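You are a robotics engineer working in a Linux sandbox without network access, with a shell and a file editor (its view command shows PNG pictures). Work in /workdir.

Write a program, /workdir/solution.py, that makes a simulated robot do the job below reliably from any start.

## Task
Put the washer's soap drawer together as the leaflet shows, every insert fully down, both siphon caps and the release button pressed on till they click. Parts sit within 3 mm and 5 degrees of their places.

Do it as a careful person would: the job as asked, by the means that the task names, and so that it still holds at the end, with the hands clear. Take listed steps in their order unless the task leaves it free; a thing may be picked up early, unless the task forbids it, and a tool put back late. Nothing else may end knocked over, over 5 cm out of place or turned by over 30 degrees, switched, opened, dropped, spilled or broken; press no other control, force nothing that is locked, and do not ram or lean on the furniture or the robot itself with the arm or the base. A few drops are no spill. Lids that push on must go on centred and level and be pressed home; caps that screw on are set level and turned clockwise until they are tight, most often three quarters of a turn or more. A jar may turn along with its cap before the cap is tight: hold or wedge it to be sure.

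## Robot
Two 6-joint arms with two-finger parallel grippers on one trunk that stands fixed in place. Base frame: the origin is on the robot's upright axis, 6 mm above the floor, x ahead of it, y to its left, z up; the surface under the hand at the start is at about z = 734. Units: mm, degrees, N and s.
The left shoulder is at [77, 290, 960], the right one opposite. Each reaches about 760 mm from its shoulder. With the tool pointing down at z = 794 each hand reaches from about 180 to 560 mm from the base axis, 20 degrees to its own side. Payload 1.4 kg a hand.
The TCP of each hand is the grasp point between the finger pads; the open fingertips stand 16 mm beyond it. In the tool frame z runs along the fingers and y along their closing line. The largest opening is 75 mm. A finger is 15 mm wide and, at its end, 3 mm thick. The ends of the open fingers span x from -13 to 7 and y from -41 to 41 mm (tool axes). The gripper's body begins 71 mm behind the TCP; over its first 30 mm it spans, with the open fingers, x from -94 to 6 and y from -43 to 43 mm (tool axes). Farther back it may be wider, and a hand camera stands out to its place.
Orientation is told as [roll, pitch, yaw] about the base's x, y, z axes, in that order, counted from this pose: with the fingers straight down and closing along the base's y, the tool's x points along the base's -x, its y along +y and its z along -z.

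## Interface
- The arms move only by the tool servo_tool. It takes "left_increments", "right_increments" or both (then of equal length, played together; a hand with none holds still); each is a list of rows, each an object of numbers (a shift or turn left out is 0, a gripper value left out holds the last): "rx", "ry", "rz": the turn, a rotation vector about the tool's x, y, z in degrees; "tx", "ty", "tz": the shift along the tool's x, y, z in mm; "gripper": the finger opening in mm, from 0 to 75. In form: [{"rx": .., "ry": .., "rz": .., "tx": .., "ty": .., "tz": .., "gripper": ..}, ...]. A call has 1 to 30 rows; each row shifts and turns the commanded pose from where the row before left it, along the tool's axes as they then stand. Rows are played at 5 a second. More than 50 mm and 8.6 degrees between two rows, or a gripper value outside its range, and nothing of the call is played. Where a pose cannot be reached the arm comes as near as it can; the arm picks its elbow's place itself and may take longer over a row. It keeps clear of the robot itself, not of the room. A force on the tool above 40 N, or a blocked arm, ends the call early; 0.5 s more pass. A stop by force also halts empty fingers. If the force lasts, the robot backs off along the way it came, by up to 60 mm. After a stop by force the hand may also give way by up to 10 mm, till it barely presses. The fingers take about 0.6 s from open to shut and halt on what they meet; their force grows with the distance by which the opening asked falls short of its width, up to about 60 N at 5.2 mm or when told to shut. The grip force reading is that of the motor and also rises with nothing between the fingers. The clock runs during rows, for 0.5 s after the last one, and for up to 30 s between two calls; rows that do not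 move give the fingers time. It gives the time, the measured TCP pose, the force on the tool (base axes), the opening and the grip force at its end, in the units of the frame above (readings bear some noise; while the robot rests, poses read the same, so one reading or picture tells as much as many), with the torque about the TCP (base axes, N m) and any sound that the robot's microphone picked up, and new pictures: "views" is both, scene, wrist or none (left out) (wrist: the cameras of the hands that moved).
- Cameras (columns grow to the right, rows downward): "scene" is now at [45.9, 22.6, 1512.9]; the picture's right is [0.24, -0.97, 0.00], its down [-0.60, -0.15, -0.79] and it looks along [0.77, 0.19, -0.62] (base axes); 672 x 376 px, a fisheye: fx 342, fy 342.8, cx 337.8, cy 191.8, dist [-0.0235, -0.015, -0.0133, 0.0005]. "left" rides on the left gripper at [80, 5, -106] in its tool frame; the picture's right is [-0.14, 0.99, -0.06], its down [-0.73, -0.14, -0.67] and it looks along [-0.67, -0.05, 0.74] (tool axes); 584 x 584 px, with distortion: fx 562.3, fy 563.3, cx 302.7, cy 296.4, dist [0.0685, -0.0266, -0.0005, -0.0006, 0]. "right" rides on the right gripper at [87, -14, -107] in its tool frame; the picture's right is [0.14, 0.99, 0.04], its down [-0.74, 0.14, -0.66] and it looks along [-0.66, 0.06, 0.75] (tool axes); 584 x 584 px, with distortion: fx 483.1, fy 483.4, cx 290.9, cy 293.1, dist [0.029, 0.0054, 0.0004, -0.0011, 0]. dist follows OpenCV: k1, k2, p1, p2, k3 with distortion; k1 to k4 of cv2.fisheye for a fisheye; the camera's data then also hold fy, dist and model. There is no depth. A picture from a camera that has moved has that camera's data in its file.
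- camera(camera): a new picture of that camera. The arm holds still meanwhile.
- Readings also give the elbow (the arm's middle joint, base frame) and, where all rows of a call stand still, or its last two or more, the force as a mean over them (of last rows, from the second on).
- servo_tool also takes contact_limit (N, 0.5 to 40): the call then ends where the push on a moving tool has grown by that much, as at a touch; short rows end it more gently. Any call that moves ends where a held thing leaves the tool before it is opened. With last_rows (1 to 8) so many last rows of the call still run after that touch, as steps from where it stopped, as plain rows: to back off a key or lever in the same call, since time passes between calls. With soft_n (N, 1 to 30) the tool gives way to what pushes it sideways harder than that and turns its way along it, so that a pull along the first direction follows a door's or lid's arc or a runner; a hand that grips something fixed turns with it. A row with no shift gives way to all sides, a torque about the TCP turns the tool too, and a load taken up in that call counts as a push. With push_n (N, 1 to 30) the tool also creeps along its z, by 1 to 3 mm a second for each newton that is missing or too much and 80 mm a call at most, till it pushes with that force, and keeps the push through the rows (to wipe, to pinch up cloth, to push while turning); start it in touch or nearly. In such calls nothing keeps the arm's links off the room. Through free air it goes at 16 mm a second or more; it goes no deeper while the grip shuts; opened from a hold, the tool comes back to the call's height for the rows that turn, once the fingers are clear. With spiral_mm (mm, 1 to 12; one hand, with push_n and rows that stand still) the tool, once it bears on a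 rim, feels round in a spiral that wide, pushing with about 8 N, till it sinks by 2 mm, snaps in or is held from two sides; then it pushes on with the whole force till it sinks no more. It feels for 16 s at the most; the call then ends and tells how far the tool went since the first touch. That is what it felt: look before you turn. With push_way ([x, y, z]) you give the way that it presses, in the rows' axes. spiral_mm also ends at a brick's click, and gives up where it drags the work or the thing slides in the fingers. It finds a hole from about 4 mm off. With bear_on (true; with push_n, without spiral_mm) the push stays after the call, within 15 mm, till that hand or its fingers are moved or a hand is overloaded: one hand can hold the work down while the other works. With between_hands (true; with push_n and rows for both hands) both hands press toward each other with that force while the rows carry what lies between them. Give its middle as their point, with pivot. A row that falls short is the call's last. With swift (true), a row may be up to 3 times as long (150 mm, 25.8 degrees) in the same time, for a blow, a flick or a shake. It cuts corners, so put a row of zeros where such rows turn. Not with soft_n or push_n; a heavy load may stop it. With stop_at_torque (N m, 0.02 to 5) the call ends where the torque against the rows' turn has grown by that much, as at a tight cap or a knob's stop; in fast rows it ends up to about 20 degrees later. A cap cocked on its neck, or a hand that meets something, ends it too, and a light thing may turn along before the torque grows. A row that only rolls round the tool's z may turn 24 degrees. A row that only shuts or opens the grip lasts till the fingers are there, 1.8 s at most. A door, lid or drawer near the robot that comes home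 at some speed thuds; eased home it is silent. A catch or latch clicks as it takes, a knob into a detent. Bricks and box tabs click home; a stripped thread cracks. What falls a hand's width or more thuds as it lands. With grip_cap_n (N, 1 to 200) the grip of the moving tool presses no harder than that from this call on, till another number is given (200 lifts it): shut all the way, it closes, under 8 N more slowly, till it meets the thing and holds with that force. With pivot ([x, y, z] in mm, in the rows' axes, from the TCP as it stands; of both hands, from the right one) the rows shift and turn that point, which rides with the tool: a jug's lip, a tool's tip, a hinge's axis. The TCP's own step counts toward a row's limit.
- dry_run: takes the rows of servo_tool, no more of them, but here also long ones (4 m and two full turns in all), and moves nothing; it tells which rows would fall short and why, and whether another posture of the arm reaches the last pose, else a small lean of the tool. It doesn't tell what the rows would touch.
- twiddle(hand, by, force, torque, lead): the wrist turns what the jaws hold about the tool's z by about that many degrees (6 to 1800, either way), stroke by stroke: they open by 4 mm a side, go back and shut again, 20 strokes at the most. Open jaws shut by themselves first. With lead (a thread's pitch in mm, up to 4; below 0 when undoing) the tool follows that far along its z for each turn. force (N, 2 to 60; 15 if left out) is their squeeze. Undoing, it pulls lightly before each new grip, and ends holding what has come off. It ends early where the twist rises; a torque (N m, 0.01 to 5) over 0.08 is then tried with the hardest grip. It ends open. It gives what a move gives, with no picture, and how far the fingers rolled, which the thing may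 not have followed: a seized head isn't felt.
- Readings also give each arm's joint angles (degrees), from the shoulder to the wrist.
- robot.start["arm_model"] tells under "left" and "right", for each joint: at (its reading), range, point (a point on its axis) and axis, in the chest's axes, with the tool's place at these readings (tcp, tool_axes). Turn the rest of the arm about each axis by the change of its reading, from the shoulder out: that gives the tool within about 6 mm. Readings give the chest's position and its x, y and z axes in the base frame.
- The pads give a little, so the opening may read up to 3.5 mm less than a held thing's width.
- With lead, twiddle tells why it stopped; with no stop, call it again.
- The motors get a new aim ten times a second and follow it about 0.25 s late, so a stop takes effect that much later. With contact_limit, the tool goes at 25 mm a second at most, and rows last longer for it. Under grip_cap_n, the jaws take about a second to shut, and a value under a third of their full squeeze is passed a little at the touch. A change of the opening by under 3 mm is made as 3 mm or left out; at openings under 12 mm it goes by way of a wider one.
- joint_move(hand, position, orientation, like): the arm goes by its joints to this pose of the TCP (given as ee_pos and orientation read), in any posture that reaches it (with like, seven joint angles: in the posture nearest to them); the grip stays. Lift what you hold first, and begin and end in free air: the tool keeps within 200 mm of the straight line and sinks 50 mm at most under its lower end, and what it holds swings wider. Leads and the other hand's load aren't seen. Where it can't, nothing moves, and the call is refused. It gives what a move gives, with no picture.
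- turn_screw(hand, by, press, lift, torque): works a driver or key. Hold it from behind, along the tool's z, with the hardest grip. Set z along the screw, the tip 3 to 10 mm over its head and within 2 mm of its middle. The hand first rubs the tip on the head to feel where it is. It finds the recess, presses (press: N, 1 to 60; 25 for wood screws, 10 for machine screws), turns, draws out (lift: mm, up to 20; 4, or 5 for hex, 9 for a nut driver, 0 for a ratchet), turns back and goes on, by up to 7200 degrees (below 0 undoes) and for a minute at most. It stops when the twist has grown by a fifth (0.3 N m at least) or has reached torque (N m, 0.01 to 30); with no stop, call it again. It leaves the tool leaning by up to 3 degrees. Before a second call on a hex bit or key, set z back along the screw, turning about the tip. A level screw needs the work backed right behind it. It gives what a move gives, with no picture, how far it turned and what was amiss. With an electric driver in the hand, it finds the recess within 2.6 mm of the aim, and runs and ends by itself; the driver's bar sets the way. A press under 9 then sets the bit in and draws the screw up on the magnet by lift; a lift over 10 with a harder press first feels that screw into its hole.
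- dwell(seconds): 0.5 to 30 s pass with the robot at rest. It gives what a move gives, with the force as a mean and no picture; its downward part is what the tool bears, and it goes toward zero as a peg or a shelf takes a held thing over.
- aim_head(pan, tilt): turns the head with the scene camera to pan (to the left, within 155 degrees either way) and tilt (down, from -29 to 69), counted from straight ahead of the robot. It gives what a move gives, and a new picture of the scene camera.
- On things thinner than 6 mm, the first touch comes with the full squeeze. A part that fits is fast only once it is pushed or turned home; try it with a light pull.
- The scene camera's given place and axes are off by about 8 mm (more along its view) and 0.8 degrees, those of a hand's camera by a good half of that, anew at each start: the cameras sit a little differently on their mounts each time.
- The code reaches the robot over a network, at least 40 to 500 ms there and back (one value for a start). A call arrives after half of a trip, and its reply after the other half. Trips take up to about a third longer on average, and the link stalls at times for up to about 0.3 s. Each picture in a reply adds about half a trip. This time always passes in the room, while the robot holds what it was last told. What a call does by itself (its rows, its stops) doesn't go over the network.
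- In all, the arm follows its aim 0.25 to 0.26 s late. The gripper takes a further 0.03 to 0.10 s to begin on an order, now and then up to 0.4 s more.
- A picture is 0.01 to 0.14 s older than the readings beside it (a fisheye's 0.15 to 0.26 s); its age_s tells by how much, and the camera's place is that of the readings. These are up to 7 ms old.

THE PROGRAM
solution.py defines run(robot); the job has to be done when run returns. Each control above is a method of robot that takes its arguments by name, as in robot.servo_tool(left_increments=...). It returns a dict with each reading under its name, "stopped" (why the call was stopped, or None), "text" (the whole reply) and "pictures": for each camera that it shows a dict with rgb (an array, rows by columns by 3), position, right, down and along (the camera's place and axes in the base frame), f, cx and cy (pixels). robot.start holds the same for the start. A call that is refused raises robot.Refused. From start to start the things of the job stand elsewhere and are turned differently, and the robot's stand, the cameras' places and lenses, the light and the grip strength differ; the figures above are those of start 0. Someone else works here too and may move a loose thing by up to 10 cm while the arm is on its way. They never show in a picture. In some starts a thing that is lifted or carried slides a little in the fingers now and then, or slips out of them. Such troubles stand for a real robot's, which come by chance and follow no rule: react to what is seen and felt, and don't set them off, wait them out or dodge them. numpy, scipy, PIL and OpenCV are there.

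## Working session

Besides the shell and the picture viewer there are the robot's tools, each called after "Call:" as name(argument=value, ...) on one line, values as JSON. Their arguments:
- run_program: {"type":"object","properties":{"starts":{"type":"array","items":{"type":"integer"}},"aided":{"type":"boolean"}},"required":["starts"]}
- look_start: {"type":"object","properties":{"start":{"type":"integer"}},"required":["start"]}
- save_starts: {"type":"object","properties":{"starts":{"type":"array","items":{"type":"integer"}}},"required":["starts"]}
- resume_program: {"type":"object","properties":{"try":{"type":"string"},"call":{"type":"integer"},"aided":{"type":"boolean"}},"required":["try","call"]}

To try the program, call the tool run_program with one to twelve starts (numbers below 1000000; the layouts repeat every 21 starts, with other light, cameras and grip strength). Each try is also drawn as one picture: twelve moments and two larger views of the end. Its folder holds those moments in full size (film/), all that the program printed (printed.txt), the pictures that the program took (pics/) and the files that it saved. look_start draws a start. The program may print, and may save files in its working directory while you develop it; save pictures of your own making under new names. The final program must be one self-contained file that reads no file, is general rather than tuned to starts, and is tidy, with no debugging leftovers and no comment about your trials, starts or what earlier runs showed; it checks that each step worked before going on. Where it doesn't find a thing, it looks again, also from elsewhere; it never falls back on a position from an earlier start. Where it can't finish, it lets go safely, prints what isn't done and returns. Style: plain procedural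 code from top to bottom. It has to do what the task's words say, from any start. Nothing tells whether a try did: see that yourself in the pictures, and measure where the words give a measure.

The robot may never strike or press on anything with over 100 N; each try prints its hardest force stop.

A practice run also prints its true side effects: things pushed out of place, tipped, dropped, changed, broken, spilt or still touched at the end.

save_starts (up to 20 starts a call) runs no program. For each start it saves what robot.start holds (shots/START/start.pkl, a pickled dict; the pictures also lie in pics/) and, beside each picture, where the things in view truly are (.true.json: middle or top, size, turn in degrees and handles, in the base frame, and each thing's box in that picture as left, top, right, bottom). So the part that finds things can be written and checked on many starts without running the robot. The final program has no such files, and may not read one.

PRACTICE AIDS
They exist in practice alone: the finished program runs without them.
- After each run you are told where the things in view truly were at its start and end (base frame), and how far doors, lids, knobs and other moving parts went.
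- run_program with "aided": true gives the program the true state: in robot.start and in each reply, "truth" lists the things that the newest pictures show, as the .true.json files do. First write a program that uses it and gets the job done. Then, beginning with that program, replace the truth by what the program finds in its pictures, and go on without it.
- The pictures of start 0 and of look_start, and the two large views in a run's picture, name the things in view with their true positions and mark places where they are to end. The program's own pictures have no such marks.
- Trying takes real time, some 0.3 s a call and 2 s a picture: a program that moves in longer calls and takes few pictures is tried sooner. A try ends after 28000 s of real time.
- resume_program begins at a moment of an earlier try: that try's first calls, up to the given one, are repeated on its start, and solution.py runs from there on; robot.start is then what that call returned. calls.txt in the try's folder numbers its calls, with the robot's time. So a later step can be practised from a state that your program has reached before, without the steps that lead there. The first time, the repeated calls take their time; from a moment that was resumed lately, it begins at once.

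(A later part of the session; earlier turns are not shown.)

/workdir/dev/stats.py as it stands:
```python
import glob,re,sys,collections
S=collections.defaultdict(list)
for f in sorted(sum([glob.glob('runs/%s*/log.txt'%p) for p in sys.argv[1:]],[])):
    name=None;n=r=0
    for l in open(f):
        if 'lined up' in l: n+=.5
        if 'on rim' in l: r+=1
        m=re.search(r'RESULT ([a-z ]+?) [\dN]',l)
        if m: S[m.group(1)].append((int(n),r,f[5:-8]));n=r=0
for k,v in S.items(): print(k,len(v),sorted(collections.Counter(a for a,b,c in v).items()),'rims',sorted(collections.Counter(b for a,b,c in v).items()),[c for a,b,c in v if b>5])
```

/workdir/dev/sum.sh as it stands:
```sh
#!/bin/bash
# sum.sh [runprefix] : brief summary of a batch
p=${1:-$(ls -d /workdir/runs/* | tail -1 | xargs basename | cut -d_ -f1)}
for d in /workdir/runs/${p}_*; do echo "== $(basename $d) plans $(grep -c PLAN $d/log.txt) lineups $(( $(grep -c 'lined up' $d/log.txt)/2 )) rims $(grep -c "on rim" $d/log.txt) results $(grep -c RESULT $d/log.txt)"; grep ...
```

```bash
cd /workdir && bash dev/sum.sh 043 && python dev/stats.py 043 | tail -30
```

```text
== 043_start4042 plans 13 lineups 8 rims 5 results 8
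== 043_start4043 plans 14 lineups 8 rims 5 results 8
142/29 !! stopped in row 20 (right hand): the held thing left the tool; the commanded pose is now the measured one []
142/29 TROUBLE the right arm was stopped: stopped in row 20 (right hand): the held thing left the tool; the commanded pose is now the measured one
142/29 TROUBLE the cap is not where it should be
== 043_start4044 plans 11 lineups 8 rims 6 results 8
== 043_start4045 plans 13 lineups 8 rims 4 results 8
92/21 TROUBLE the cap is not where it should be
== 043_start4046 plans 13 lineups 8 rims 7 results 8
128/31 TROUBLE the cap is not where it should be
== 043_start4047 plans 12 lineups 8 rims 5 results 8
== 043_start4048 plans 11 lineups 8 rims 5 results 8
== 043_start4049 plans 13 lineups 9 rims 6 results 8
144/29 TROUBLE the fingers missed the cap
== 043_start4052 plans 14 lineups 8 rims 4 results 8
47/15 !! stopped in row 1 (left hand): the force on the tool passed its limit at 40 N (the readings are from after the stop); the commanded pose is now the measured one [
47/15 TROUBLE the left arm was stopped: stopped in row 1 (left hand): the force on the tool passed its limit at 40 N (the readings are from after the stop); the commanded
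297/55 !! stopped in row 6 (right hand): the held thing left the tool; the commanded pose is now the measured one []
297/55 TROUBLE the right arm was stopped: stopped in row 6 (right hand): the held thing left the tool; the commanded pose is now the measured one
297/55 TROUBLE the grille is not where it should be
== 043_start4055 plans 12 lineups 8 rims 5 results 8
== 043_start4056 plans 12 lineups 8 rims 6 results 8
== 043_start4058 plans 12 lineups 8 rims 7 results 8
first siphon cap 12 [(1, 12)] rims [(0, 10), (1, 2)] []
second siphon cap 12 [(1, 12)] rims [(0, 11), (1, 1)] []
divider 12 [(1, 12)] rims [(0, 9), (1, 3)] []
grille 12 [(1, 11), (2, 1)] rims [(0, 1), (1, 9), (3, 2)] []
liquid gate 12 [(1, 12)] rims [(0, 9), (1, 3)] []
strainer 12 [(1, 12)] rims [(1, 12)] []
release button 12 [(1, 12)] rims [(0, 8), (1, 3), (2, 1)] []
front panel 12 [(1, 12)] rims [(2, 12)] []
```

```bash
cd /workdir && grep -E "^(3[5-9]|4[0-9]|5[0-3])/" runs/043_start4052/log.txt | cut -c1-230; sed -n 40,50p runs/043_start4052/calls.txt | cut -c1-260; for d in runs/043_*; do echo $d; grep RESULT $d/log.txt | cut -c1-120 | tail -8 | awk '{printf "%s | ", $0} END {print ""}' | cut -c1-700; done | head -8
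```

```text
37/15   descend [-1.2  0.3  6.6] 2.8
45/15   sloping 1 [-6.7  0.9  6.5] -2.48 [-6.7  1.8  3.4]
46/15   sloping 2 [-4.3  1.7  6.7] -0.3 [-6.9  0.6  3.1]
47/15 !! stopped in row 1 (left hand): the force on the tool passed its limit at 40 N (the readings are from after the stop); the commanded pose is now the measured one []
47/15 TROUBLE the left arm was stopped: stopped in row 1 (left hand): the force on the tool passed its limit at 40 N (the readings are from after the stop); the commanded pose is now the measured one
47/15 checkpoint first siphon cap
51/16   registered 0.76 111 [ 0.3 -0.6  0.8  0.2 -0.  -0. ]
51/16    spot cap [725.  100.  744.7] [0] 0.69 0.69
51/16 inspect cap 0.69 [-22.4  17.9   0.2  -0.    0.1 139.8]
53/17   registered 0.82 142 [ 1.6  2.2  0.7 -0.2  0.   0.2]
53/17 inspect cap 0.66 [-0.6 -0.   0.3  0.   0.   0.9]
40 138.7 s servo_tool
41 140.3 s servo_tool
42 141.8 s servo_tool
43 143.2 s servo_tool
44 144.7 s servo_tool
45 146.0 s servo_tool
46 147.6 s servo_tool
47 148.9 s servo_tool
48 152.4 s servo_tool
49 153.6 s joint_move
50 157.9 s servo_tool
runs/043_start4042
96/24 RESULT first siphon cap 0.64 [-0.4 -0.2  0.4 -0.   0.  -0. ] ['snap'] | 165/35 RESULT second siphon cap 0.45 [-0.  -0.3  0.1  0.1 -0.  -0. ] ['snap'] | 209/45 RESULT divider 0.65 [-0.3 -0.1 -1.   0.  -0.2  0.1] [] | 251/53 RESULT grille 0.69 [-0.   0.6  0.   0.1  0.1  0.4] [] | 301/63 RESULT liquid gate 0.58 [-0.4 -0.4  0.6 -0.2 -0.1  0. ] [] | 348/73 RESULT strainer 0.63 [ 0.1 -0.3 -0.4 -0.1  0.2 -0.2] [] | 443/89 RESULT release button 0.7 [-0.1  0.2 -0.9  0.   0.  -0. ] ['snap'] | 516/104 RESULT front panel 0.61 [-0.3 -0.1  0.3 -0.1  0.1  0.2] [] | 
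runs/043_start4043
123/27 RESULT first siphon cap 0.72 [ 0.2 -0.   0.  -0.1 -0.3 -0. ] ['snap'] | 246/46 RESULT second siphon cap 0.66 [ 0.4 -0.1 -0.   0.1 -0.  -0. ] ['snap'] | 285/54 RESULT divider 0.68 [-0.1 -0.2 -0.7 -0.1 -0.2  0.1] [] | 326/64 RESULT grille 0.75 [ 0.1  0.8  0.2 -0.  -0.1  0. ] [] | 364/72 RESULT liquid gate 0.54 [-0.4 -0.3 -0.  -0.1 -0.2  0.1] [] | 410/82 RESULT strainer 0.61 [ 0.1 -0.2 -0.4 -0.  -0.1 -0.2] [] | 462/92 RESULT release button 0.63 [-0.  -0.1 -0.7 -0.1 -0.1  0. ] ['snap'] | 535/107 RESULT front panel 0.67 [-0.2 -0.3  0.2 -0.2 -0.  -0.1] [] | 
runs/043_start4044
125/27 RESULT first siphon cap 0.72 [ 0.1  0.1 -0.1  0.   0.1 -0. ] ['snap'] | 187/38 RESULT second siphon cap 0.7 [ 0.   0.1 -0.   0.   0.  -0. ] ['snap'] | 242/48 RESULT divider 0.69 [ 0.5 -0.1  0.3 -0.   0.4  0.1] [] | 282/58 RESULT grille 0.75 [-0.3 -0.4  0.  -0.   0.2  0.2] [] | 333/68 RESULT liquid gate 0.7 [-0.2 -0.4  0.5  0.  -0.   0.1] [] | 374/78 RESULT strainer 0.67 [ 0.1 -0.4 -0.  -0.1 -0.1 -0.1] [] | 413/86 RESULT release button 0.73 [ 0.1  0.1 -0.8 -0.  -0.1 -0. ] ['snap'] | 463/98 RESULT front panel 0.67 [-0.5 -0.1  0.3 -0.5  0.1  0. ] [] | 
runs/043_start4045
136/32 RESULT first siphon cap 0.65 [ 0.1 -0.1  0.1  0.   0.1 -0. ] ['snap'] | 221/46 RESULT second siphon cap 0.65 [-0.1  0.1  0.  -0.3  0.1 -0. ] ['snap'] | 265/54 RESULT divider 0.67 [ 0.2 -0.6  0.6 -0.2  0.1  0. ] [] | 313/64 RESULT grille 0.77 [ 0.5  0.5 -0.   0.  -0.2 -0.1] [] | 353/72 RESULT liquid gate 0.66 [-0.1 -0.7  0.5 -0.2 -0.2 -0.3] [] | 395/82 RESULT strainer 0.63 [ 0.2 -0.5 -0.1  0.   0.  -0.1] [] | 436/90 RESULT release button 0.76 [ 0.2  0.1 -0.7 -0.1 -0.  -0. ] ['snap'] | 491/102 RESULT front panel 0.68 [-0.2 -0.4  0.3 -0.5  0.1 -0.1] [] | 
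```

```bash
cd /workdir && cat src/e_arm.py
```

```text
# ---------------------------------------------------------------------------
# Moving. The joints are springs with dry friction, so each is commanded
# a little beyond where it should stop; that lead is learnt along the way.
# ---------------------------------------------------------------------------
STIFFNESS = np.radians([80.0, 80.0, 80.0, 10.0, 10.0, 10.0])
FIRST_LEADS = np.array([[-0.3, -1.6, -1.0, -0.5, -0.75, -0.8], [0.35, 1.2, 0.6, 0.65, 0.8, 0.8]])
SLOW_FRICTION = np.array([1, 1.35, 1, 1, 1, 1])
SHOULDER, ROLL = np.eye(6)[[1, 5]]
# An arm's errors: joint offsets, sag of the joints under load, the camera's mount, the arm's base.
ERROR_SPREADS = np.array([2, 2, 2, 3, 3, 3] + [0.1, 0.15, 0.15, 1, 1, 0.5] + [4] * 3 + [0.4] * 3 + [2] * 3 + [0.4] * 3)


class Trouble(Exception):
    """A step did not go as planned."""


def weight_torques(hand, q):
    """Roughly the torques (N m) that hold the arm up."""
    def energy(angles):
        elbow = 264 * np.cos(np.radians(angles[1]))
        wrist = elbow + (turn(Y * (angles[1] + angles[2] - 90)) @ (245, 0, 60))[2]
        return 0.00981 * (0.9 * apply(forward(hand, angles), (-40, 0, -100))[2] + wrist + 1.5 * elbow)
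    return (np.array([energy(q + step) for step in np.eye(6) * 0.01]) - energy(q)) / np.radians(0.01)


def model_tool(hand, q, errors=None, torques=None):
    """Where the tool is, by the arm's known errors, when the joints read q."""
    errors = ARMS[hand]["errors"] if errors is None else errors
    torques = weight_torques(hand, q) if torques is None else torques
    return nudged(forward(hand, q + errors[:6] - errors[6:12] * torques), errors[18:], np.array([60, 300 * SIDE[hand], 960]))


def true_tool(hand, q):
    """The same, mended by what the hand's camera saw last if that was near by."""
    tool, (seen_at, step) = model_tool(hand, q), ARMS[hand]["mend"]
    return nudged(tool, step * np.exp(-(norm(tool[:3, 3] - seen_at) / 150) ** 4), seen_at)


def tool_now(hand):
    return true_tool(hand, ARMS[hand]["q"])


def joints_for(hand, tool):
    """The joint readings at which the tool really has this pose, or None."""
    q = inverse(hand, tool) - ARMS[hand]["offsets"]
    for _ in range(3):
        if np.isfinite(q).all():
            q = q + inverse(hand, tool) - inverse(hand, true_tool(hand, q))
    return q if (q > JOINT_LOW + 1).all() and (q < JOINT_HIGH - 1).all() and q[2] > 20 else None


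def within_reach(hand, goal):
    """A tool pose, leaning outwards a little where the arm would be too nearly stretched."""
    across = unit(np.cross(Z, goal[:3, 3] - (60, 300 * SIDE[hand], 0)))
    for lean in range(10):
        tool = nudged(goal, np.r_[0, 0, 0, -lean * across], apply(goal, PINCH))
        q = joints_for(hand, tool)
        if q is not None and q[2] > 32:
            return tool
    return goal


def balls_at(hand, q):
    return arm_balls(hand, q + ARMS[hand]["offsets"], ARMS[hand]["gap"])


def other_hand(hand):
    return HANDS[hand == "left"]


def note_readings(reply):
    WORLD["sounds"] += re.findall(r"snap|click|pop", " ".join(re.findall(r"heard:.*", reply.get("text", ""))))
    for hand in HANDS:
        if hand + "_ee_pos" in reply:
            q = inverse(hand, read_pose(reply, hand))
            ARMS[hand].update(gap=reply[hand + "_finger_gap"], force=np.array(reply[hand + "_ft_force"]))
            if np.isfinite(q).all():
                ARMS[hand]["q"] = q


def jump(robot, hand, tool):
    """A free move by the joints, which also makes the commanded pose known."""
    angles = Rotation.from_matrix(tool[:3, :3] @ DOWN).as_euler("xyz", degrees=True)
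    try:
        note_readings(robot.joint_move(hand=hand, position=tool[:3, 3].tolist(), orientation=angles.tolist()))
    except robot.Refused as refusal:
        raise Trouble(f"a move of the {hand} arm was refused: {refusal}") from refusal
    ARMS[hand].update(aim=inverse(hand, tool), astray=False)


def play(robot, hand, aims, gap=None):
    """Command one set of joint angles after the other."""
    arm, rows = ARMS[hand], []
    for aim in np.clip(aims, JOINT_LOW, JOINT_HIGH):
        whole = inv(forward(hand, arm["aim"])) @ forward(hand, aim)
        count = int(max(norm(whole[:3, 3]) / 47, norm(turn_vector(whole)) / 8.3)) + 1
        tools = [forward(hand, q) for q in np.linspace(arm["aim"], aim, count + 1)]
        for change in (inv(a) @ b for a, b in zip(tools, tools[1:])):
            rows.append(dict(zip(("tx", "ty", "tz", "rx", "ry", "rz"), np.r_[change[:3, 3], turn_vector(change)].tolist())))
        arm["aim"] = aim
    if gap is not None:
        rows[0]["gripper"] = float(np.clip(gap, 0, WIDE_OPEN))
    for first in range(0, len(rows), 30):
        reply = robot.servo_tool(**{hand + "_increments": rows[first:first + 30]})
        note_readings(reply)
        if reply["stopped"]:
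            # A stop also sets the other arm's commanded pose to its measured one.
            ARMS[other_hand(hand)]["aim"] = ARMS[other_hand(hand)]["q"]
        if reply["stopped"] or "out of reach" in reply["text"]:
            arm.update(aim=arm["q"], astray=True)
            raise Trouble(f"the {hand} arm was stopped: {reply['stopped'] or 'out of reach'}")


def lead_for(hand, change, slow=False):
    """The commands' lead that moves joints the way of the change and leaves the others at rest."""
    down, up = ARMS[hand]["leads"]
    return (up + down) / 2 + (up - down) / 2 * np.sign(change) * (np.abs(change) > 0.15) * (SLOW_FRICTION if slow else 1)


def relax(robot, hand, gap=None):
    """Gently take the tension out of the joints, and set the fingers."""
    tense, slack = ARMS[hand]["aim"], ARMS[hand]["q"] + lead_for(hand, np.zeros(6))
    play(robot, hand, list(np.linspace(tense, slack, int(np.abs(tense - slack).max()) + 2)[1:]) + [slack], gap)


def jog(robot, hand, way):
    """The smallest move of the shoulder, down (1) or up (-1). Tells whether the tool was free to go."""
    before, height = ARMS[hand]["q"], tool_now(hand)[2, 3]
    for extra in (0.85, 1.25, 1.8, 2.5):
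        play(robot, hand, [before + lead_for(hand, way * SHOULDER) + way * extra * SHOULDER] * 2)
        if way > 0 and ARMS[hand]["force"][2] > 3:
            break
        if way * (ARMS[hand]["q"] - before)[1] > 0.25:
            return way * (height - tool_now(hand)[2, 3]) > 1.2
    return False


def follow(robot, hand, path, stride=35.0, gap=None, learn=True):
    """Go through the joint angles of a path, the tool by about the stride (mm) a row."""
    arm = ARMS[hand]
    corners, aims = [arm["q"]] + list(path), []
    for start, end in zip(corners, corners[1:]):
        sweep = jacobian(hand, (start + end) / 2) @ (end - start)
        count = int(max(norm(sweep[:3]) / stride, norm(sweep[3:]) / min(7.5, stride / 2))) + 1
        aims += list(np.linspace(start, end, count + 1)[1 if aims else 0:] + lead_for(hand, end - start, not learn))
    play(robot, hand, aims + aims[-1:] * 2, gap)
    if learn:
        for joint in np.flatnonzero(np.abs(corners[-1] - corners[-2]) > 1):
            way = int(corners[-1][joint] > corners[-2][joint])
            surprise = arm["aim"][joint] - arm["q"][joint] - arm["leads"][way, joint]
            arm["leads"][way, joint] += 0.3 * np.clip(surprise, -0.7, 0.7)


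def go_straight(robot, hand, goal, stride=10.0, learn=False):
    start = tool_now(hand)
    step = difference(goal, start, start[:3, 3])
    shares = np.linspace(0, 1, int(norm(step[:3]) / 25) + 2)[1:]
    path = [joints_for(hand, nudged(start, step * share, start[:3, 3])) for share in shares]
    if path[-1] is None:
        raise Trouble(f"the {hand} hand cannot reach its goal")
    follow(robot, hand, [q for q in path if q is not None], stride, learn=learn)


def point_slopes(hand, point):
    """The Jacobian of a point that rides with the tool."""
    slopes = jacobian(hand, ARMS[hand]["q"] + ARMS[hand]["offsets"])
    slopes[:3] += np.cross(np.radians(slopes[3:].T), tool_now(hand)[:3, :3] @ point).T
    return slopes


def lead_for_force(hand, point, force):
    """The commands' lead with which a point of the tool exerts a force (N)."""
    return np.degrees(point_slopes(hand, point)[:3].T @ force) / 1000 / STIFFNESS


def lean_on(robot, hand, bearing, force, twist=0.0):
    """Let the shoulder bear down by so many degrees beyond its friction, while the fingers or what they hold
    exert a force and are twisted about the upright by so many degrees."""
    arm = ARMS[hand]
    point = arm["held"]["in_hand"][:3, 3] if arm["held"] else PINCH
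    change = bearing * SHOULDER + twist / point_slopes(hand, point)[5, 5] * ROLL
    aim = arm["q"] + change + lead_for(hand, change) + lead_for_force(hand, point, force)
    aim[1] -= lead_for_force(hand, point, force * Z)[1]
    play(robot, hand, list(np.linspace(arm["aim"], aim, int(np.abs(aim - arm["aim"])[3:].max()) + 2)[1:]) + [aim])


def wrist_change(hand, goal, point, lowered=False, axes=np.eye(3)):
    """The change of the wrist's joints that brings a point of the tool in line, along the third of the axes, with its
    place in the goal pose, and the miss that it mends. If the shoulder is yet to lower the tool, its arc is allowed for."""
    here, both = tool_now(hand), np.kron(np.eye(2), axes.T)
    slopes, miss = both @ point_slopes(hand, point), both @ difference(goal, here, apply(here, point))
    rows, joints = ([0, 1, 5, 2], [3, 4, 5, 1]) if lowered else ([0, 1, 5], [3, 4, 5])
    change = np.r_[0, 0, 0, np.linalg.lstsq(slopes[np.ix_(rows, joints)], miss[rows], rcond=0.01)[0][:3]]
    return change, miss - slopes[:, 1] * miss[2] / slopes[2, 1] if lowered else miss


def nudge_wrist(robot, hand, change, boost, extra=0.0):
    """Turn the wrist's joints a little. The boost grows for those that lag."""
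    before, way = ARMS[hand]["q"], np.sign(change) * (np.abs(change) > (1, 1, 1, 0.06, 0.08, 0.25))
    sides = (way > 0).astype(int), np.arange(6)
    change = np.clip(change, -2, 2) * np.abs(way)
    play(robot, hand, [before + change + lead_for(hand, way) + way * boost[sides] + extra] * 2)
    boost[sides] += 0.8 * np.clip(way * (before + change - ARMS[hand]["q"]), -0.3, 0.5)


def settle(robot, hand, goal, point=PINCH, tolerance=1.0, lowered=False, axes=np.eye(3), tries=7):
    """Bring a point of the tool over its place in the goal pose. The large joints move in jerks,
    so this is left to the wrist."""
    boost = np.zeros((2, 6))
    for _ in range(tries):
        change, miss = wrist_change(hand, goal, point, lowered, axes)
        if norm(miss[:2]) < tolerance and abs(miss[5]) < tolerance:
            break
        nudge_wrist(robot, hand, change, boost)


def raised(hand, q, height):
    """Joint angles with the tool so much higher, leaning outwards as far as the wrist needs it."""
    tool, across = forward(hand, q), turn(Z * q[0]) @ Y
    for lean in range(0, 60, 4):
        high = inverse(hand, nudged(tool, np.r_[height * Z, -lean * across], tool[:3, 3]))
        if (high > np.minimum(q, JOINT_LOW + 3) - 0.1).all() and (high < np.maximum(q, JOINT_HIGH - 3) + 0.1).all() \
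                and high[2] > min(q[2] - 1, 30):
            return high
    return q - (0, height / 8, 0, 0, 0, 0)


def path_room(hand, path, obstacles):
    """The least free space of an arm along a path of joint angles."""
    poses = np.vstack([np.linspace(a, b, int(np.abs((b - a) * (2, 2, 2, 1, 1, 0.6)).max() / 3) + 2)
                       for a, b in zip(path, path[1:])])
    balls = np.vstack([balls_at(hand, q) for q in poses])
    other = balls_at(other_hand(hand), ARMS[other_hand(hand)]["q"])
    return clearances(balls, obstacles + [(GROUND, WORLD["board"])]).min(), ball_gap(balls, other)


def parked(hand):
    return inverse(hand, pose((270, 450 * SIDE[hand], 980), DOWN))


def get_clear(robot, hand):
    """After a stop, go up into free air and make the commanded pose known again. The other arm gives way if it must."""
    try:
        rise(robot, hand, 70)
    except Trouble:
        other = other_hand(hand)
        follow(robot, other, [raised(other, ARMS[other]["q"], 30) + (12 * SIDE[other], 0, 0, 0, 0, 0)], 10, learn=False)
        rise(robot, hand, 40)
    jump(robot, hand, forward(hand, np.clip(ARMS[hand]["q"], JOINT_LOW + 2, JOINT_HIGH - 2)))


def travel(robot, hand, goal, gap=None, yielding=True):
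    """Go to these joint angles over all that stands in the way; the other arm makes room if it must."""
    if goal is None:
        raise Trouble(f"the {hand} hand cannot reach its goal")
    if ARMS[hand]["astray"]:
        get_clear(robot, hand)
    start, obstacles, choices = ARMS[hand]["q"], obstacles_besides(), []
    wanted = min(18, path_room(hand, [start] * 2, obstacles)[0] - 3, path_room(hand, [goal] * 2, obstacles)[0] - 3)
    least = 30 if norm((forward(hand, goal) - forward(hand, start))[:2]) < 50 else 85
    for height, drawn_in in ((least, 0), (110, 0), (140, 0), (100, 25), (180, 0), (150, 45), (60, 0)):
        ends = [raised(hand, q, max(WORLD["board"][2, 3] + height - (balls_at(hand, q) @ (0, 0, 1, -1)).min(), 0))
                for q in (start, goal)]
        over = [ends[0], (ends[0] + ends[1]) / 2 + drawn_in * np.array([0, -1, 1, 0, 0, 0]), ends[1]]
        path = [start] + over + [goal]
        room, apart = path_room(hand, path, obstacles)
        choices.append((min(room - wanted, path_room(hand, over, obstacles)[0] - 18, FAR if yielding else apart - 30), apart, path))
        if choices[-1][0] >= 0:
            break
    margin, apart, path = max(choices, key=lambda choice: choice[0])
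    if margin < -15:
        raise Trouble(f"there is no free way for the {hand} hand")
    if apart < 65 and yielding and norm(goal - parked(hand)) > 1:
        travel(robot, other_hand(hand), parked(other_hand(hand)))
    follow(robot, hand, [q for before, q in zip(path, path[1:]) if np.abs(q - before).max() > 0.01] or [goal], gap=gap)


def come_over(robot, hand, goal, height, gap=None):
    """Travel to so high above a tool pose, leaning if it is not to be reached otherwise. A row can fall
    a little short without notice, so the commanded pose is then given anew."""
    high, low = joints_for(hand, shifted(goal, height * Z)), joints_for(hand, goal)
    travel(robot, hand, raised(hand, low, height) if high is None and low is not None else high, gap)
    log("  before sync", ARMS[hand]["q"])
    jump(robot, hand, forward(hand, ARMS[hand]["aim"]))
    log("  after sync", ARMS[hand]["q"])


def rise(robot, hand, height, stride=10.0):
    """Lift the tool straight up."""
    q = ARMS[hand]["q"]
    follow(robot, hand, [raised(hand, q, h) for h in np.linspace(0, height, int(height / 25) + 2)[1:]], stride, learn=False)
```

```bash
cd /workdir && cat src/h_handle.py; sed -n 1,60p runs/043_start4052/log.txt | grep -nE "^(2[0-9]|3[0-9]|4[0-9]|5[0-9])/" | cut -c1-220
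```

```text
# ---------------------------------------------------------------------------
# Taking parts and setting them down
# ---------------------------------------------------------------------------
def lose(part):
    """Note that a part's pose is no longer known."""
    for hand, arm in ARMS.items():
        if arm["held"] is part:
            part["pose"], arm["held"] = tool_now(hand) @ part["in_hand"], None
    part["last"] = np.r_[part["pose"][:2, 3], WORLD["board"][2, 3]]
    part["pose"] = None
    return Trouble(f"the {part['kind']} is not where it should be")


def check_hold(hand):
    part = ARMS[hand]["held"]
    if ARMS[hand]["gap"] < max(part["width"] / 2 - 1, 0.6):
        raise lose(part)


def lift(robot, hand, height):
    """Lift the held part straight up, unless it holds fast."""
    relax(robot, hand)
    rise(robot, hand, 20, 6)
    log("lift", ARMS[hand]["force"])
    if ARMS[hand]["force"][2] < -8:
        kind = ARMS[hand]["held"]["kind"]
        let_go(robot, hand, 10)
        raise Trouble(f"the {kind} does not come free")
    if height > 25:
        rise(robot, hand, height - 20, 8)
    check_hold(hand)


def jog_level(robot, hand, goal, tolerance=3.0):
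    """Jog the fingers to the height that they have in the goal pose, as far as they are free to go. Gives their miss."""
    for jogs_left in range(3, -1, -1):
        miss = apply(tool_now(hand) - goal, PINCH)
        if -2.5 < miss[2] < tolerance or not jogs_left or not jog(robot, hand, np.sign(miss[2])):
            break
    return miss


def descend(robot, hand, goal, tolerance):
    """Lower the open fingers round a part, anew if one comes down on top of it. Tells whether they got there."""
    tips = placed_balls(goal, hand_balls(hand, ARMS[hand]["gap"]))
    floor, aim = max((ground_height(tips[:, :3]) - tips @ (0, 0, 1, -1)).max(), 0), goal
    for _ in range(3):
        settle(robot, hand, goal, tolerance=tolerance)
        go_straight(robot, hand, aim, 8)
        miss = jog_level(robot, hand, goal)
        log("  descend", miss, floor)
        if miss[2] < floor + 5.5:
            settle(robot, hand, goal, tolerance=1.3, tries=4)
            return True
        rise(robot, hand, 20)
        aim = shifted(aim, miss * (-0.7, -0.7, 0))
    return False


def scoop(robot, hand, goal, gap):
    """Narrow fingers whose closing line slopes, and slide them down and forward till the part lies deep between them."""
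    upward, miss = goal[:3, 1] * np.sign(goal[2, 1]), apply(tool_now(hand) - goal, PINCH)
    play(robot, hand, [ARMS[hand]["aim"]] * 2, gap)
    for force in (1, 2, 2.6, 3.3, 4.2, 5.3, 6.5):
        lean_on(robot, hand, 1.5 * (miss[2] > 2), force * unit(upward * (1, 1, 0)))
        miss = apply(tool_now(hand) - goal, PINCH)
        log("  sloping", force, miss, miss @ upward, ARMS[hand]["force"])
        if miss @ upward > (1 if force < 2 else -1) or force > 13 * upward[2] - 0.5:
            break


def grasp(robot, part, move, goal):
    """Shut the fingers, which stand near the goal pose, on a part. Tells whether they hold it."""
    hand = move["hand"]
    grip, width, _ = (column[move["grip"]] for column in grip_table(hand, part["kind"]))
    relax(robot, hand, min(width + 16, move["opening"]))
    if part["pose"] is not None:
        jog_level(robot, hand, straddling(goal, ARMS[hand]["gap"] - width), 3.7)
        if abs(goal[2, 1]) > 0.15:
            scoop(robot, hand, goal, width + 5)
    play(robot, hand, [ARMS[hand]["aim"]] * 3, 0)
    log("gripped", ARMS[hand]["gap"], difference(tool_now(hand), goal, apply(goal, PINCH)))
    if not max(width - 4.5, 0.6) < ARMS[hand]["gap"] < width + 2:
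        relax(robot, hand, move["opening"])
        return False
    slip = apply(inv(tool_now(hand)) @ goal, PINCH) - PINCH
    part.update(pose=None, in_hand=shifted(inv(grip), slip * (1, 0, 1)), width=width, grip=move["grip"])
    ARMS[hand]["held"] = part
    return True


def take(robot, part, move):
    """Come over a part, see where it is from there unless it is hidden, grip it and lift it."""
    hand = move["hand"]
    part.setdefault("bad grips", []).append((hand, move["grip"]))
    goal = move["start"] @ grip_table(hand, part["kind"])[0][move["grip"]]
    come_over(robot, hand, within_reach(hand, goal), 30, move["opening"])
    view = registered(hand_view(robot, hand))
    if in_sight(view, apply(part["pose"], KINDS[part["kind"]]["shape"]["filling"]), screens_for(part)).mean() > 0.45:
        fit = track_lying(part, [view], 0.1)
        log("take", part["kind"], fit["merit"], fit["count"], difference(fit["pose"], part["pose"], fit["pivot"]))
        if fit["merit"] < 0.3:
            raise lose(part)
        goal = nudged(goal, difference(fit["pose"], part["pose"], apply(goal, PINCH)) * (1, 1, 1, 0, 0, 1), apply(goal, PINCH))
    goal, spare = within_reach(hand, goal), move["opening"] - grip_table(hand, part["kind"])[1][move["grip"]]
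    if norm((straddling(goal, spare) - tool_now(hand))[:2, 3]) > 5:
        go_straight(robot, hand, shifted(straddling(goal, spare), 30 * Z))
    if not (descend(robot, hand, straddling(goal, spare), spare / 9) and grasp(robot, part, move, goal)):
        rise(robot, hand, 50)
        raise Trouble(f"the fingers missed the {part['kind']}")
    lift(robot, hand, 50)
    part["bad grips"].pop()


def hand_over(robot, part, move):
    """Hold a part out in the air, and take it with the other hand."""
    taker, giver = move["hand"], other_hand(move["hand"])
    grip, width = grip_table(taker, part["kind"])[0][move["grip"]], part["width"]
    travel(robot, giver, joints_for(giver, move["start"] @ inv(part["in_hand"])))
    travel(robot, taker, joints_for(taker, move["start"] @ grip @ STAND_OFF), move["opening"], False)
    for _ in range(3):
        check_hold(giver)
        see_in_hand(giver, [hand_view(robot, giver)], 7)
        place, view = tool_now(giver) @ part["in_hand"], hand_view(robot, taker)
        fit = track(part, [view], place, trust([1] * 6), shift_grid(10, 1, *view["pose"][:3, :2].T))
        log("offered", fit["merit"], fit["count"], difference(fit["pose"], place, fit["pivot"]))
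        if fit["merit"] > 0.4:
            mend(view, place, fit["pose"])
        go_straight(robot, taker, place @ grip @ pose(-30 * Z))
        go_straight(robot, taker, place @ grip, 7)
        settle(robot, taker, place @ grip, tolerance=1.5, axes=tool_now(taker)[:3, :3], tries=4)
        settle(robot, giver, tool_now(taker) @ inv(part["in_hand"] @ grip), apply(part["in_hand"] @ grip, PINCH), 1.5,
               axes=tool_now(giver)[:3, :3], tries=4)
        if grasp(robot, part, move, tool_now(giver) @ part["in_hand"] @ grip):
            ARMS[giver]["held"] = None
            relax(robot, giver, width + 20)
            go_straight(robot, giver, tool_now(giver) @ STAND_OFF)
            travel(robot, giver, parked(giver))
            return
        go_straight(robot, taker, place @ grip @ STAND_OFF)
    raise Trouble(f"the {part['kind']} could not be passed to the other hand")


def see_in_hand(hand, views, radius):
    """Find how the held part has slid and turned between the fingers' pads. Tells whether it is to be seen there."""
    part, tool = ARMS[hand]["held"], tool_now(hand)
    x, y, z = tool[:3, :3].T
    planned = inv(grip_table(hand, part["kind"])[0][part["grip"]])
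    expected = tool @ nudged(planned, difference(part["in_hand"], planned, PINCH) * (1, 0, 1, 0, 1, 0), PINCH)
    fits = []
    for reach, step in ((radius, 1.0), (16, 1.5)):
        # The button is too squat for a small tilt to show.
        tilt = 0.1 if part["kind"] == "button" else reach / 3
        fits.append(track(part, views, expected, trust([reach / 3, 0.1, reach / 3, 0.1, tilt, 0.05], tool[:3, :3]),
                          shift_grid(reach, step, x, z), np.outer(np.arange(-(reach // 2), reach // 2 + 1) * 2.5 * step, y),
                          apply(tool, PINCH)))
        log("in hand", len(views), fits[-1]["merit"], fits[-1]["count"], difference(inv(tool) @ fits[-1]["pose"], planned, PINCH))
        if fits[-1]["merit"] > 0.48:
            break
    fit = fits[-1] if fits[-1]["merit"] > fits[0]["merit"] + 0.04 else fits[0]
    if fit["merit"] > 0.3:
        part["in_hand"] = inv(tool) @ fit["pose"]
    return fit["merit"] > 0.3


def let_go(robot, hand, spare):
    part = ARMS[hand]["held"]
    relax(robot, hand)
    part["pose"], ARMS[hand]["held"] = tool_now(hand) @ part["in_hand"], None
    play(robot, hand, [ARMS[hand]["aim"]] * 2, part["width"] + 3)
    relax(robot, hand, part["width"] + spare)
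    rise(robot, hand, 50, 7)


def set_down(robot, hand, target):
    """Stand or lay the held part on the ground, in about the target pose."""
    part = ARMS[hand]["held"]
    kind = KINDS[part["kind"]]
    come_over(robot, hand, target @ inv(part["in_hand"]), 25)
    check_hold(hand)
    see_in_hand(hand, [registered(hand_view(robot, hand))], 5)
    goal = target @ inv(part["in_hand"])
    go_straight(robot, hand, goal, 5)
    for _ in range(4):
        if not jog(robot, hand, 1):
            break
    log("down", difference(tool_now(hand), goal, apply(goal, PINCH)), ARMS[hand]["force"])
    let_go(robot, hand, 20)
    rotation = levelled(part["kind"], part["pose"])[:3, :3]
    up = rotation[:, np.abs(rotation[2]).argmax()]
    level = turn_onto(up * np.sign(up[2]), Z) @ rotation
    part["pose"] = resting(kind["shape"], apply(part["pose"], kind["shape"]["middle"]), level)


def put_aside(robot, hand):
    """Set the held part down wherever that is easiest."""
    part = ARMS[hand]["held"]
    check_hold(hand)
    places = np.vstack(stops_for(part, KINDS[part["kind"]]["rests"]))
    slip = grip_table(hand, part["kind"])[0][part["grip"]] @ part["in_hand"]
    costs = grip_costs(hand, part["kind"], places @ inv(slip), obstacles_besides(), 30, 20, 1)[:, part["grip"]]
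    costs += 5 * (places[:, 2, 2] < 0.9)
    if not np.isfinite(costs.min()):
        raise Trouble(f"there is no place to set the {part['kind']} down")
    set_down(robot, hand, places[costs.argmin()])


8:20/9 tour right (0, 100) 0.66 1438 [ 1.4 -1.1  0.4 -0.1 -0.2 -0.1]
9:22/10 tour right (50, 10) 0.66 1250 [-0.2  2.   0.6  0.1 -0.2  0.4]
10:24/11 tour right (260, 100) 0.71 382 [-0.3 -0.2 -0.4 -0.3  0.   0. ]
11:26/12 tour right (270, -60) 0.67 729 [-1.2 -1.  -0.7 -0.   0.1 -0.1]
12:28/13 tour right (220, 0) 0.6 1830 [ 1.3  0.3 -1.  -0.3 -0.2 -0.1]
13:29/13   registered 0.67 1693 [ 0.2 -0.1  0.1 -0.1  0.   0.1]
14:29/13   registered 0.68 1524 [-0.3 -0.3 -0.2 -0.1  0.1  0.1]
15:29/13   registered 0.68 1815 [ 0.2  0.   0.2  0.1  0.  -0. ]
16:29/13   registered 0.66 1055 [-0.1  0.2  0.6  0.2 -0.  -0.1]
17:29/13   registered 0.61 694 [ 0.  -0.1 -0.2 -0.   0.  -0.2]
18:29/13   registered 0.69 1761 [-0.1  0.   0.2 -0.   0.   0. ]
19:29/13   registered 0.67 1771 [-0.1  0.3 -0.3  0.1  0.2 -0.1]
20:29/13   registered 0.66 1438 [ 0.3 -0.9  0.4  0.   0.  -0.1]
21:29/13   registered 0.66 1250 [-0.   0.7 -0.2 -0.  -0.1  0.3]
22:29/13   registered 0.71 382 [ 0.2  0.3  0.1 -0.1  0.   0.1]
23:29/13   registered 0.67 730 [-0.7 -0.5 -0.1  0.1  0.  -0.1]
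24:29/13   registered 0.6 1830 [ 0.   0.3  0.  -0.1 -0.1 -0.1]
25:29/13    spot grille [ 550.  -405.   756.7] [12 10 11] 0.75 0.75
26:29/13    spot strainer [ 390.  -415.   744.7] [11  0] 0.68 0.68
27:29/13    spot gate [565.  135.  756.7] [5 3 4] 0.73 0.73
28:29/13    spot panel [565.  200.  756.7] [3 4 5] 0.67 0.67
29:29/13    end 1 0.57 0.64
30:29/13    end -1 0.42 0.87
31:29/13    spot divider [475.  120.  756.7] [5 4 3] 0.76 0.76
32:29/13    spot cap [695.  100.  744.7] [5 3 4] 0.72 0.72
33:29/13    end -1 0.79 0.97
34:29/13    end -1 0.6 0.9
35:29/13    spot cap [ 620.  -255.   756.7] [10  2  1] 0.76 0.76
36:29/13    end -1 0.86 1.04
37:29/13    end -1 0.82 0.95
38:29/13    end -1 0.8 0.95
39:29/13    end -1 0.68 1.06
40:29/13    end -1 0.81 0.97
41:29/13    spot button [ 400.  -220.   744.7] [11  1 12] 0.84 0.84
42:29/13    end -1 0.67 1.0
43:29/13    end -1 0.93 1.01
44:29/13    end -1 0.64 0.99
45:29/13 checkpoint first siphon cap
46:31/14   registered 0.76 117 [-0.6  1.6 -1.6 -0.   0.1 -0.1]
47:31/14 inspect cap 0.71 [ 0.4  0.5 -0.1 -0.  -0.  -1.2]
48:31/14    end -1 0.55 0.96
49:31/14   plan cost 28.12
50:31/14 PLAN first siphon cap cap left False False 42.0 [-38, 35] [697.3  84.5 752.9] [340.  138.1 744.9]
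51:32/14   before sync [-12.3  74.1  44.2  22.7 -36.  -74.1]
52:33/14   after sync [-12.3  74.1  44.1  22.5 -36.  -74.2]
53:34/15   registered 0.53 110 [ 0.7  0.5  0.3 -0.1  0.2  0.1]
54:34/15 take cap 0.6 98 [-0.5 -0.6  1.3  0.1  0.1  0.9]
55:37/15   descend [-1.2  0.3  6.6] 2.8
56:45/15   sloping 1 [-6.7  0.9  6.5] -2.48 [-6.7  1.8  3.4]
57:46/15   sloping 2 [-4.3  1.7  6.7] -0.3 [-6.9  0.6  3.1]
58:47/15 !! stopped in row 1 (left hand): the force on the tool passed its limit at 40 N (the readings are from after the stop); the commanded pose is now the measured one []
59:47/15 TROUBLE the left arm was stopped: stopped in row 1 (left hand): the force on the tool passed its limit at 40 N (the readings are from after the stop); the commanded pose is now the measured one
60:47/15 checkpoint first siphon cap
```

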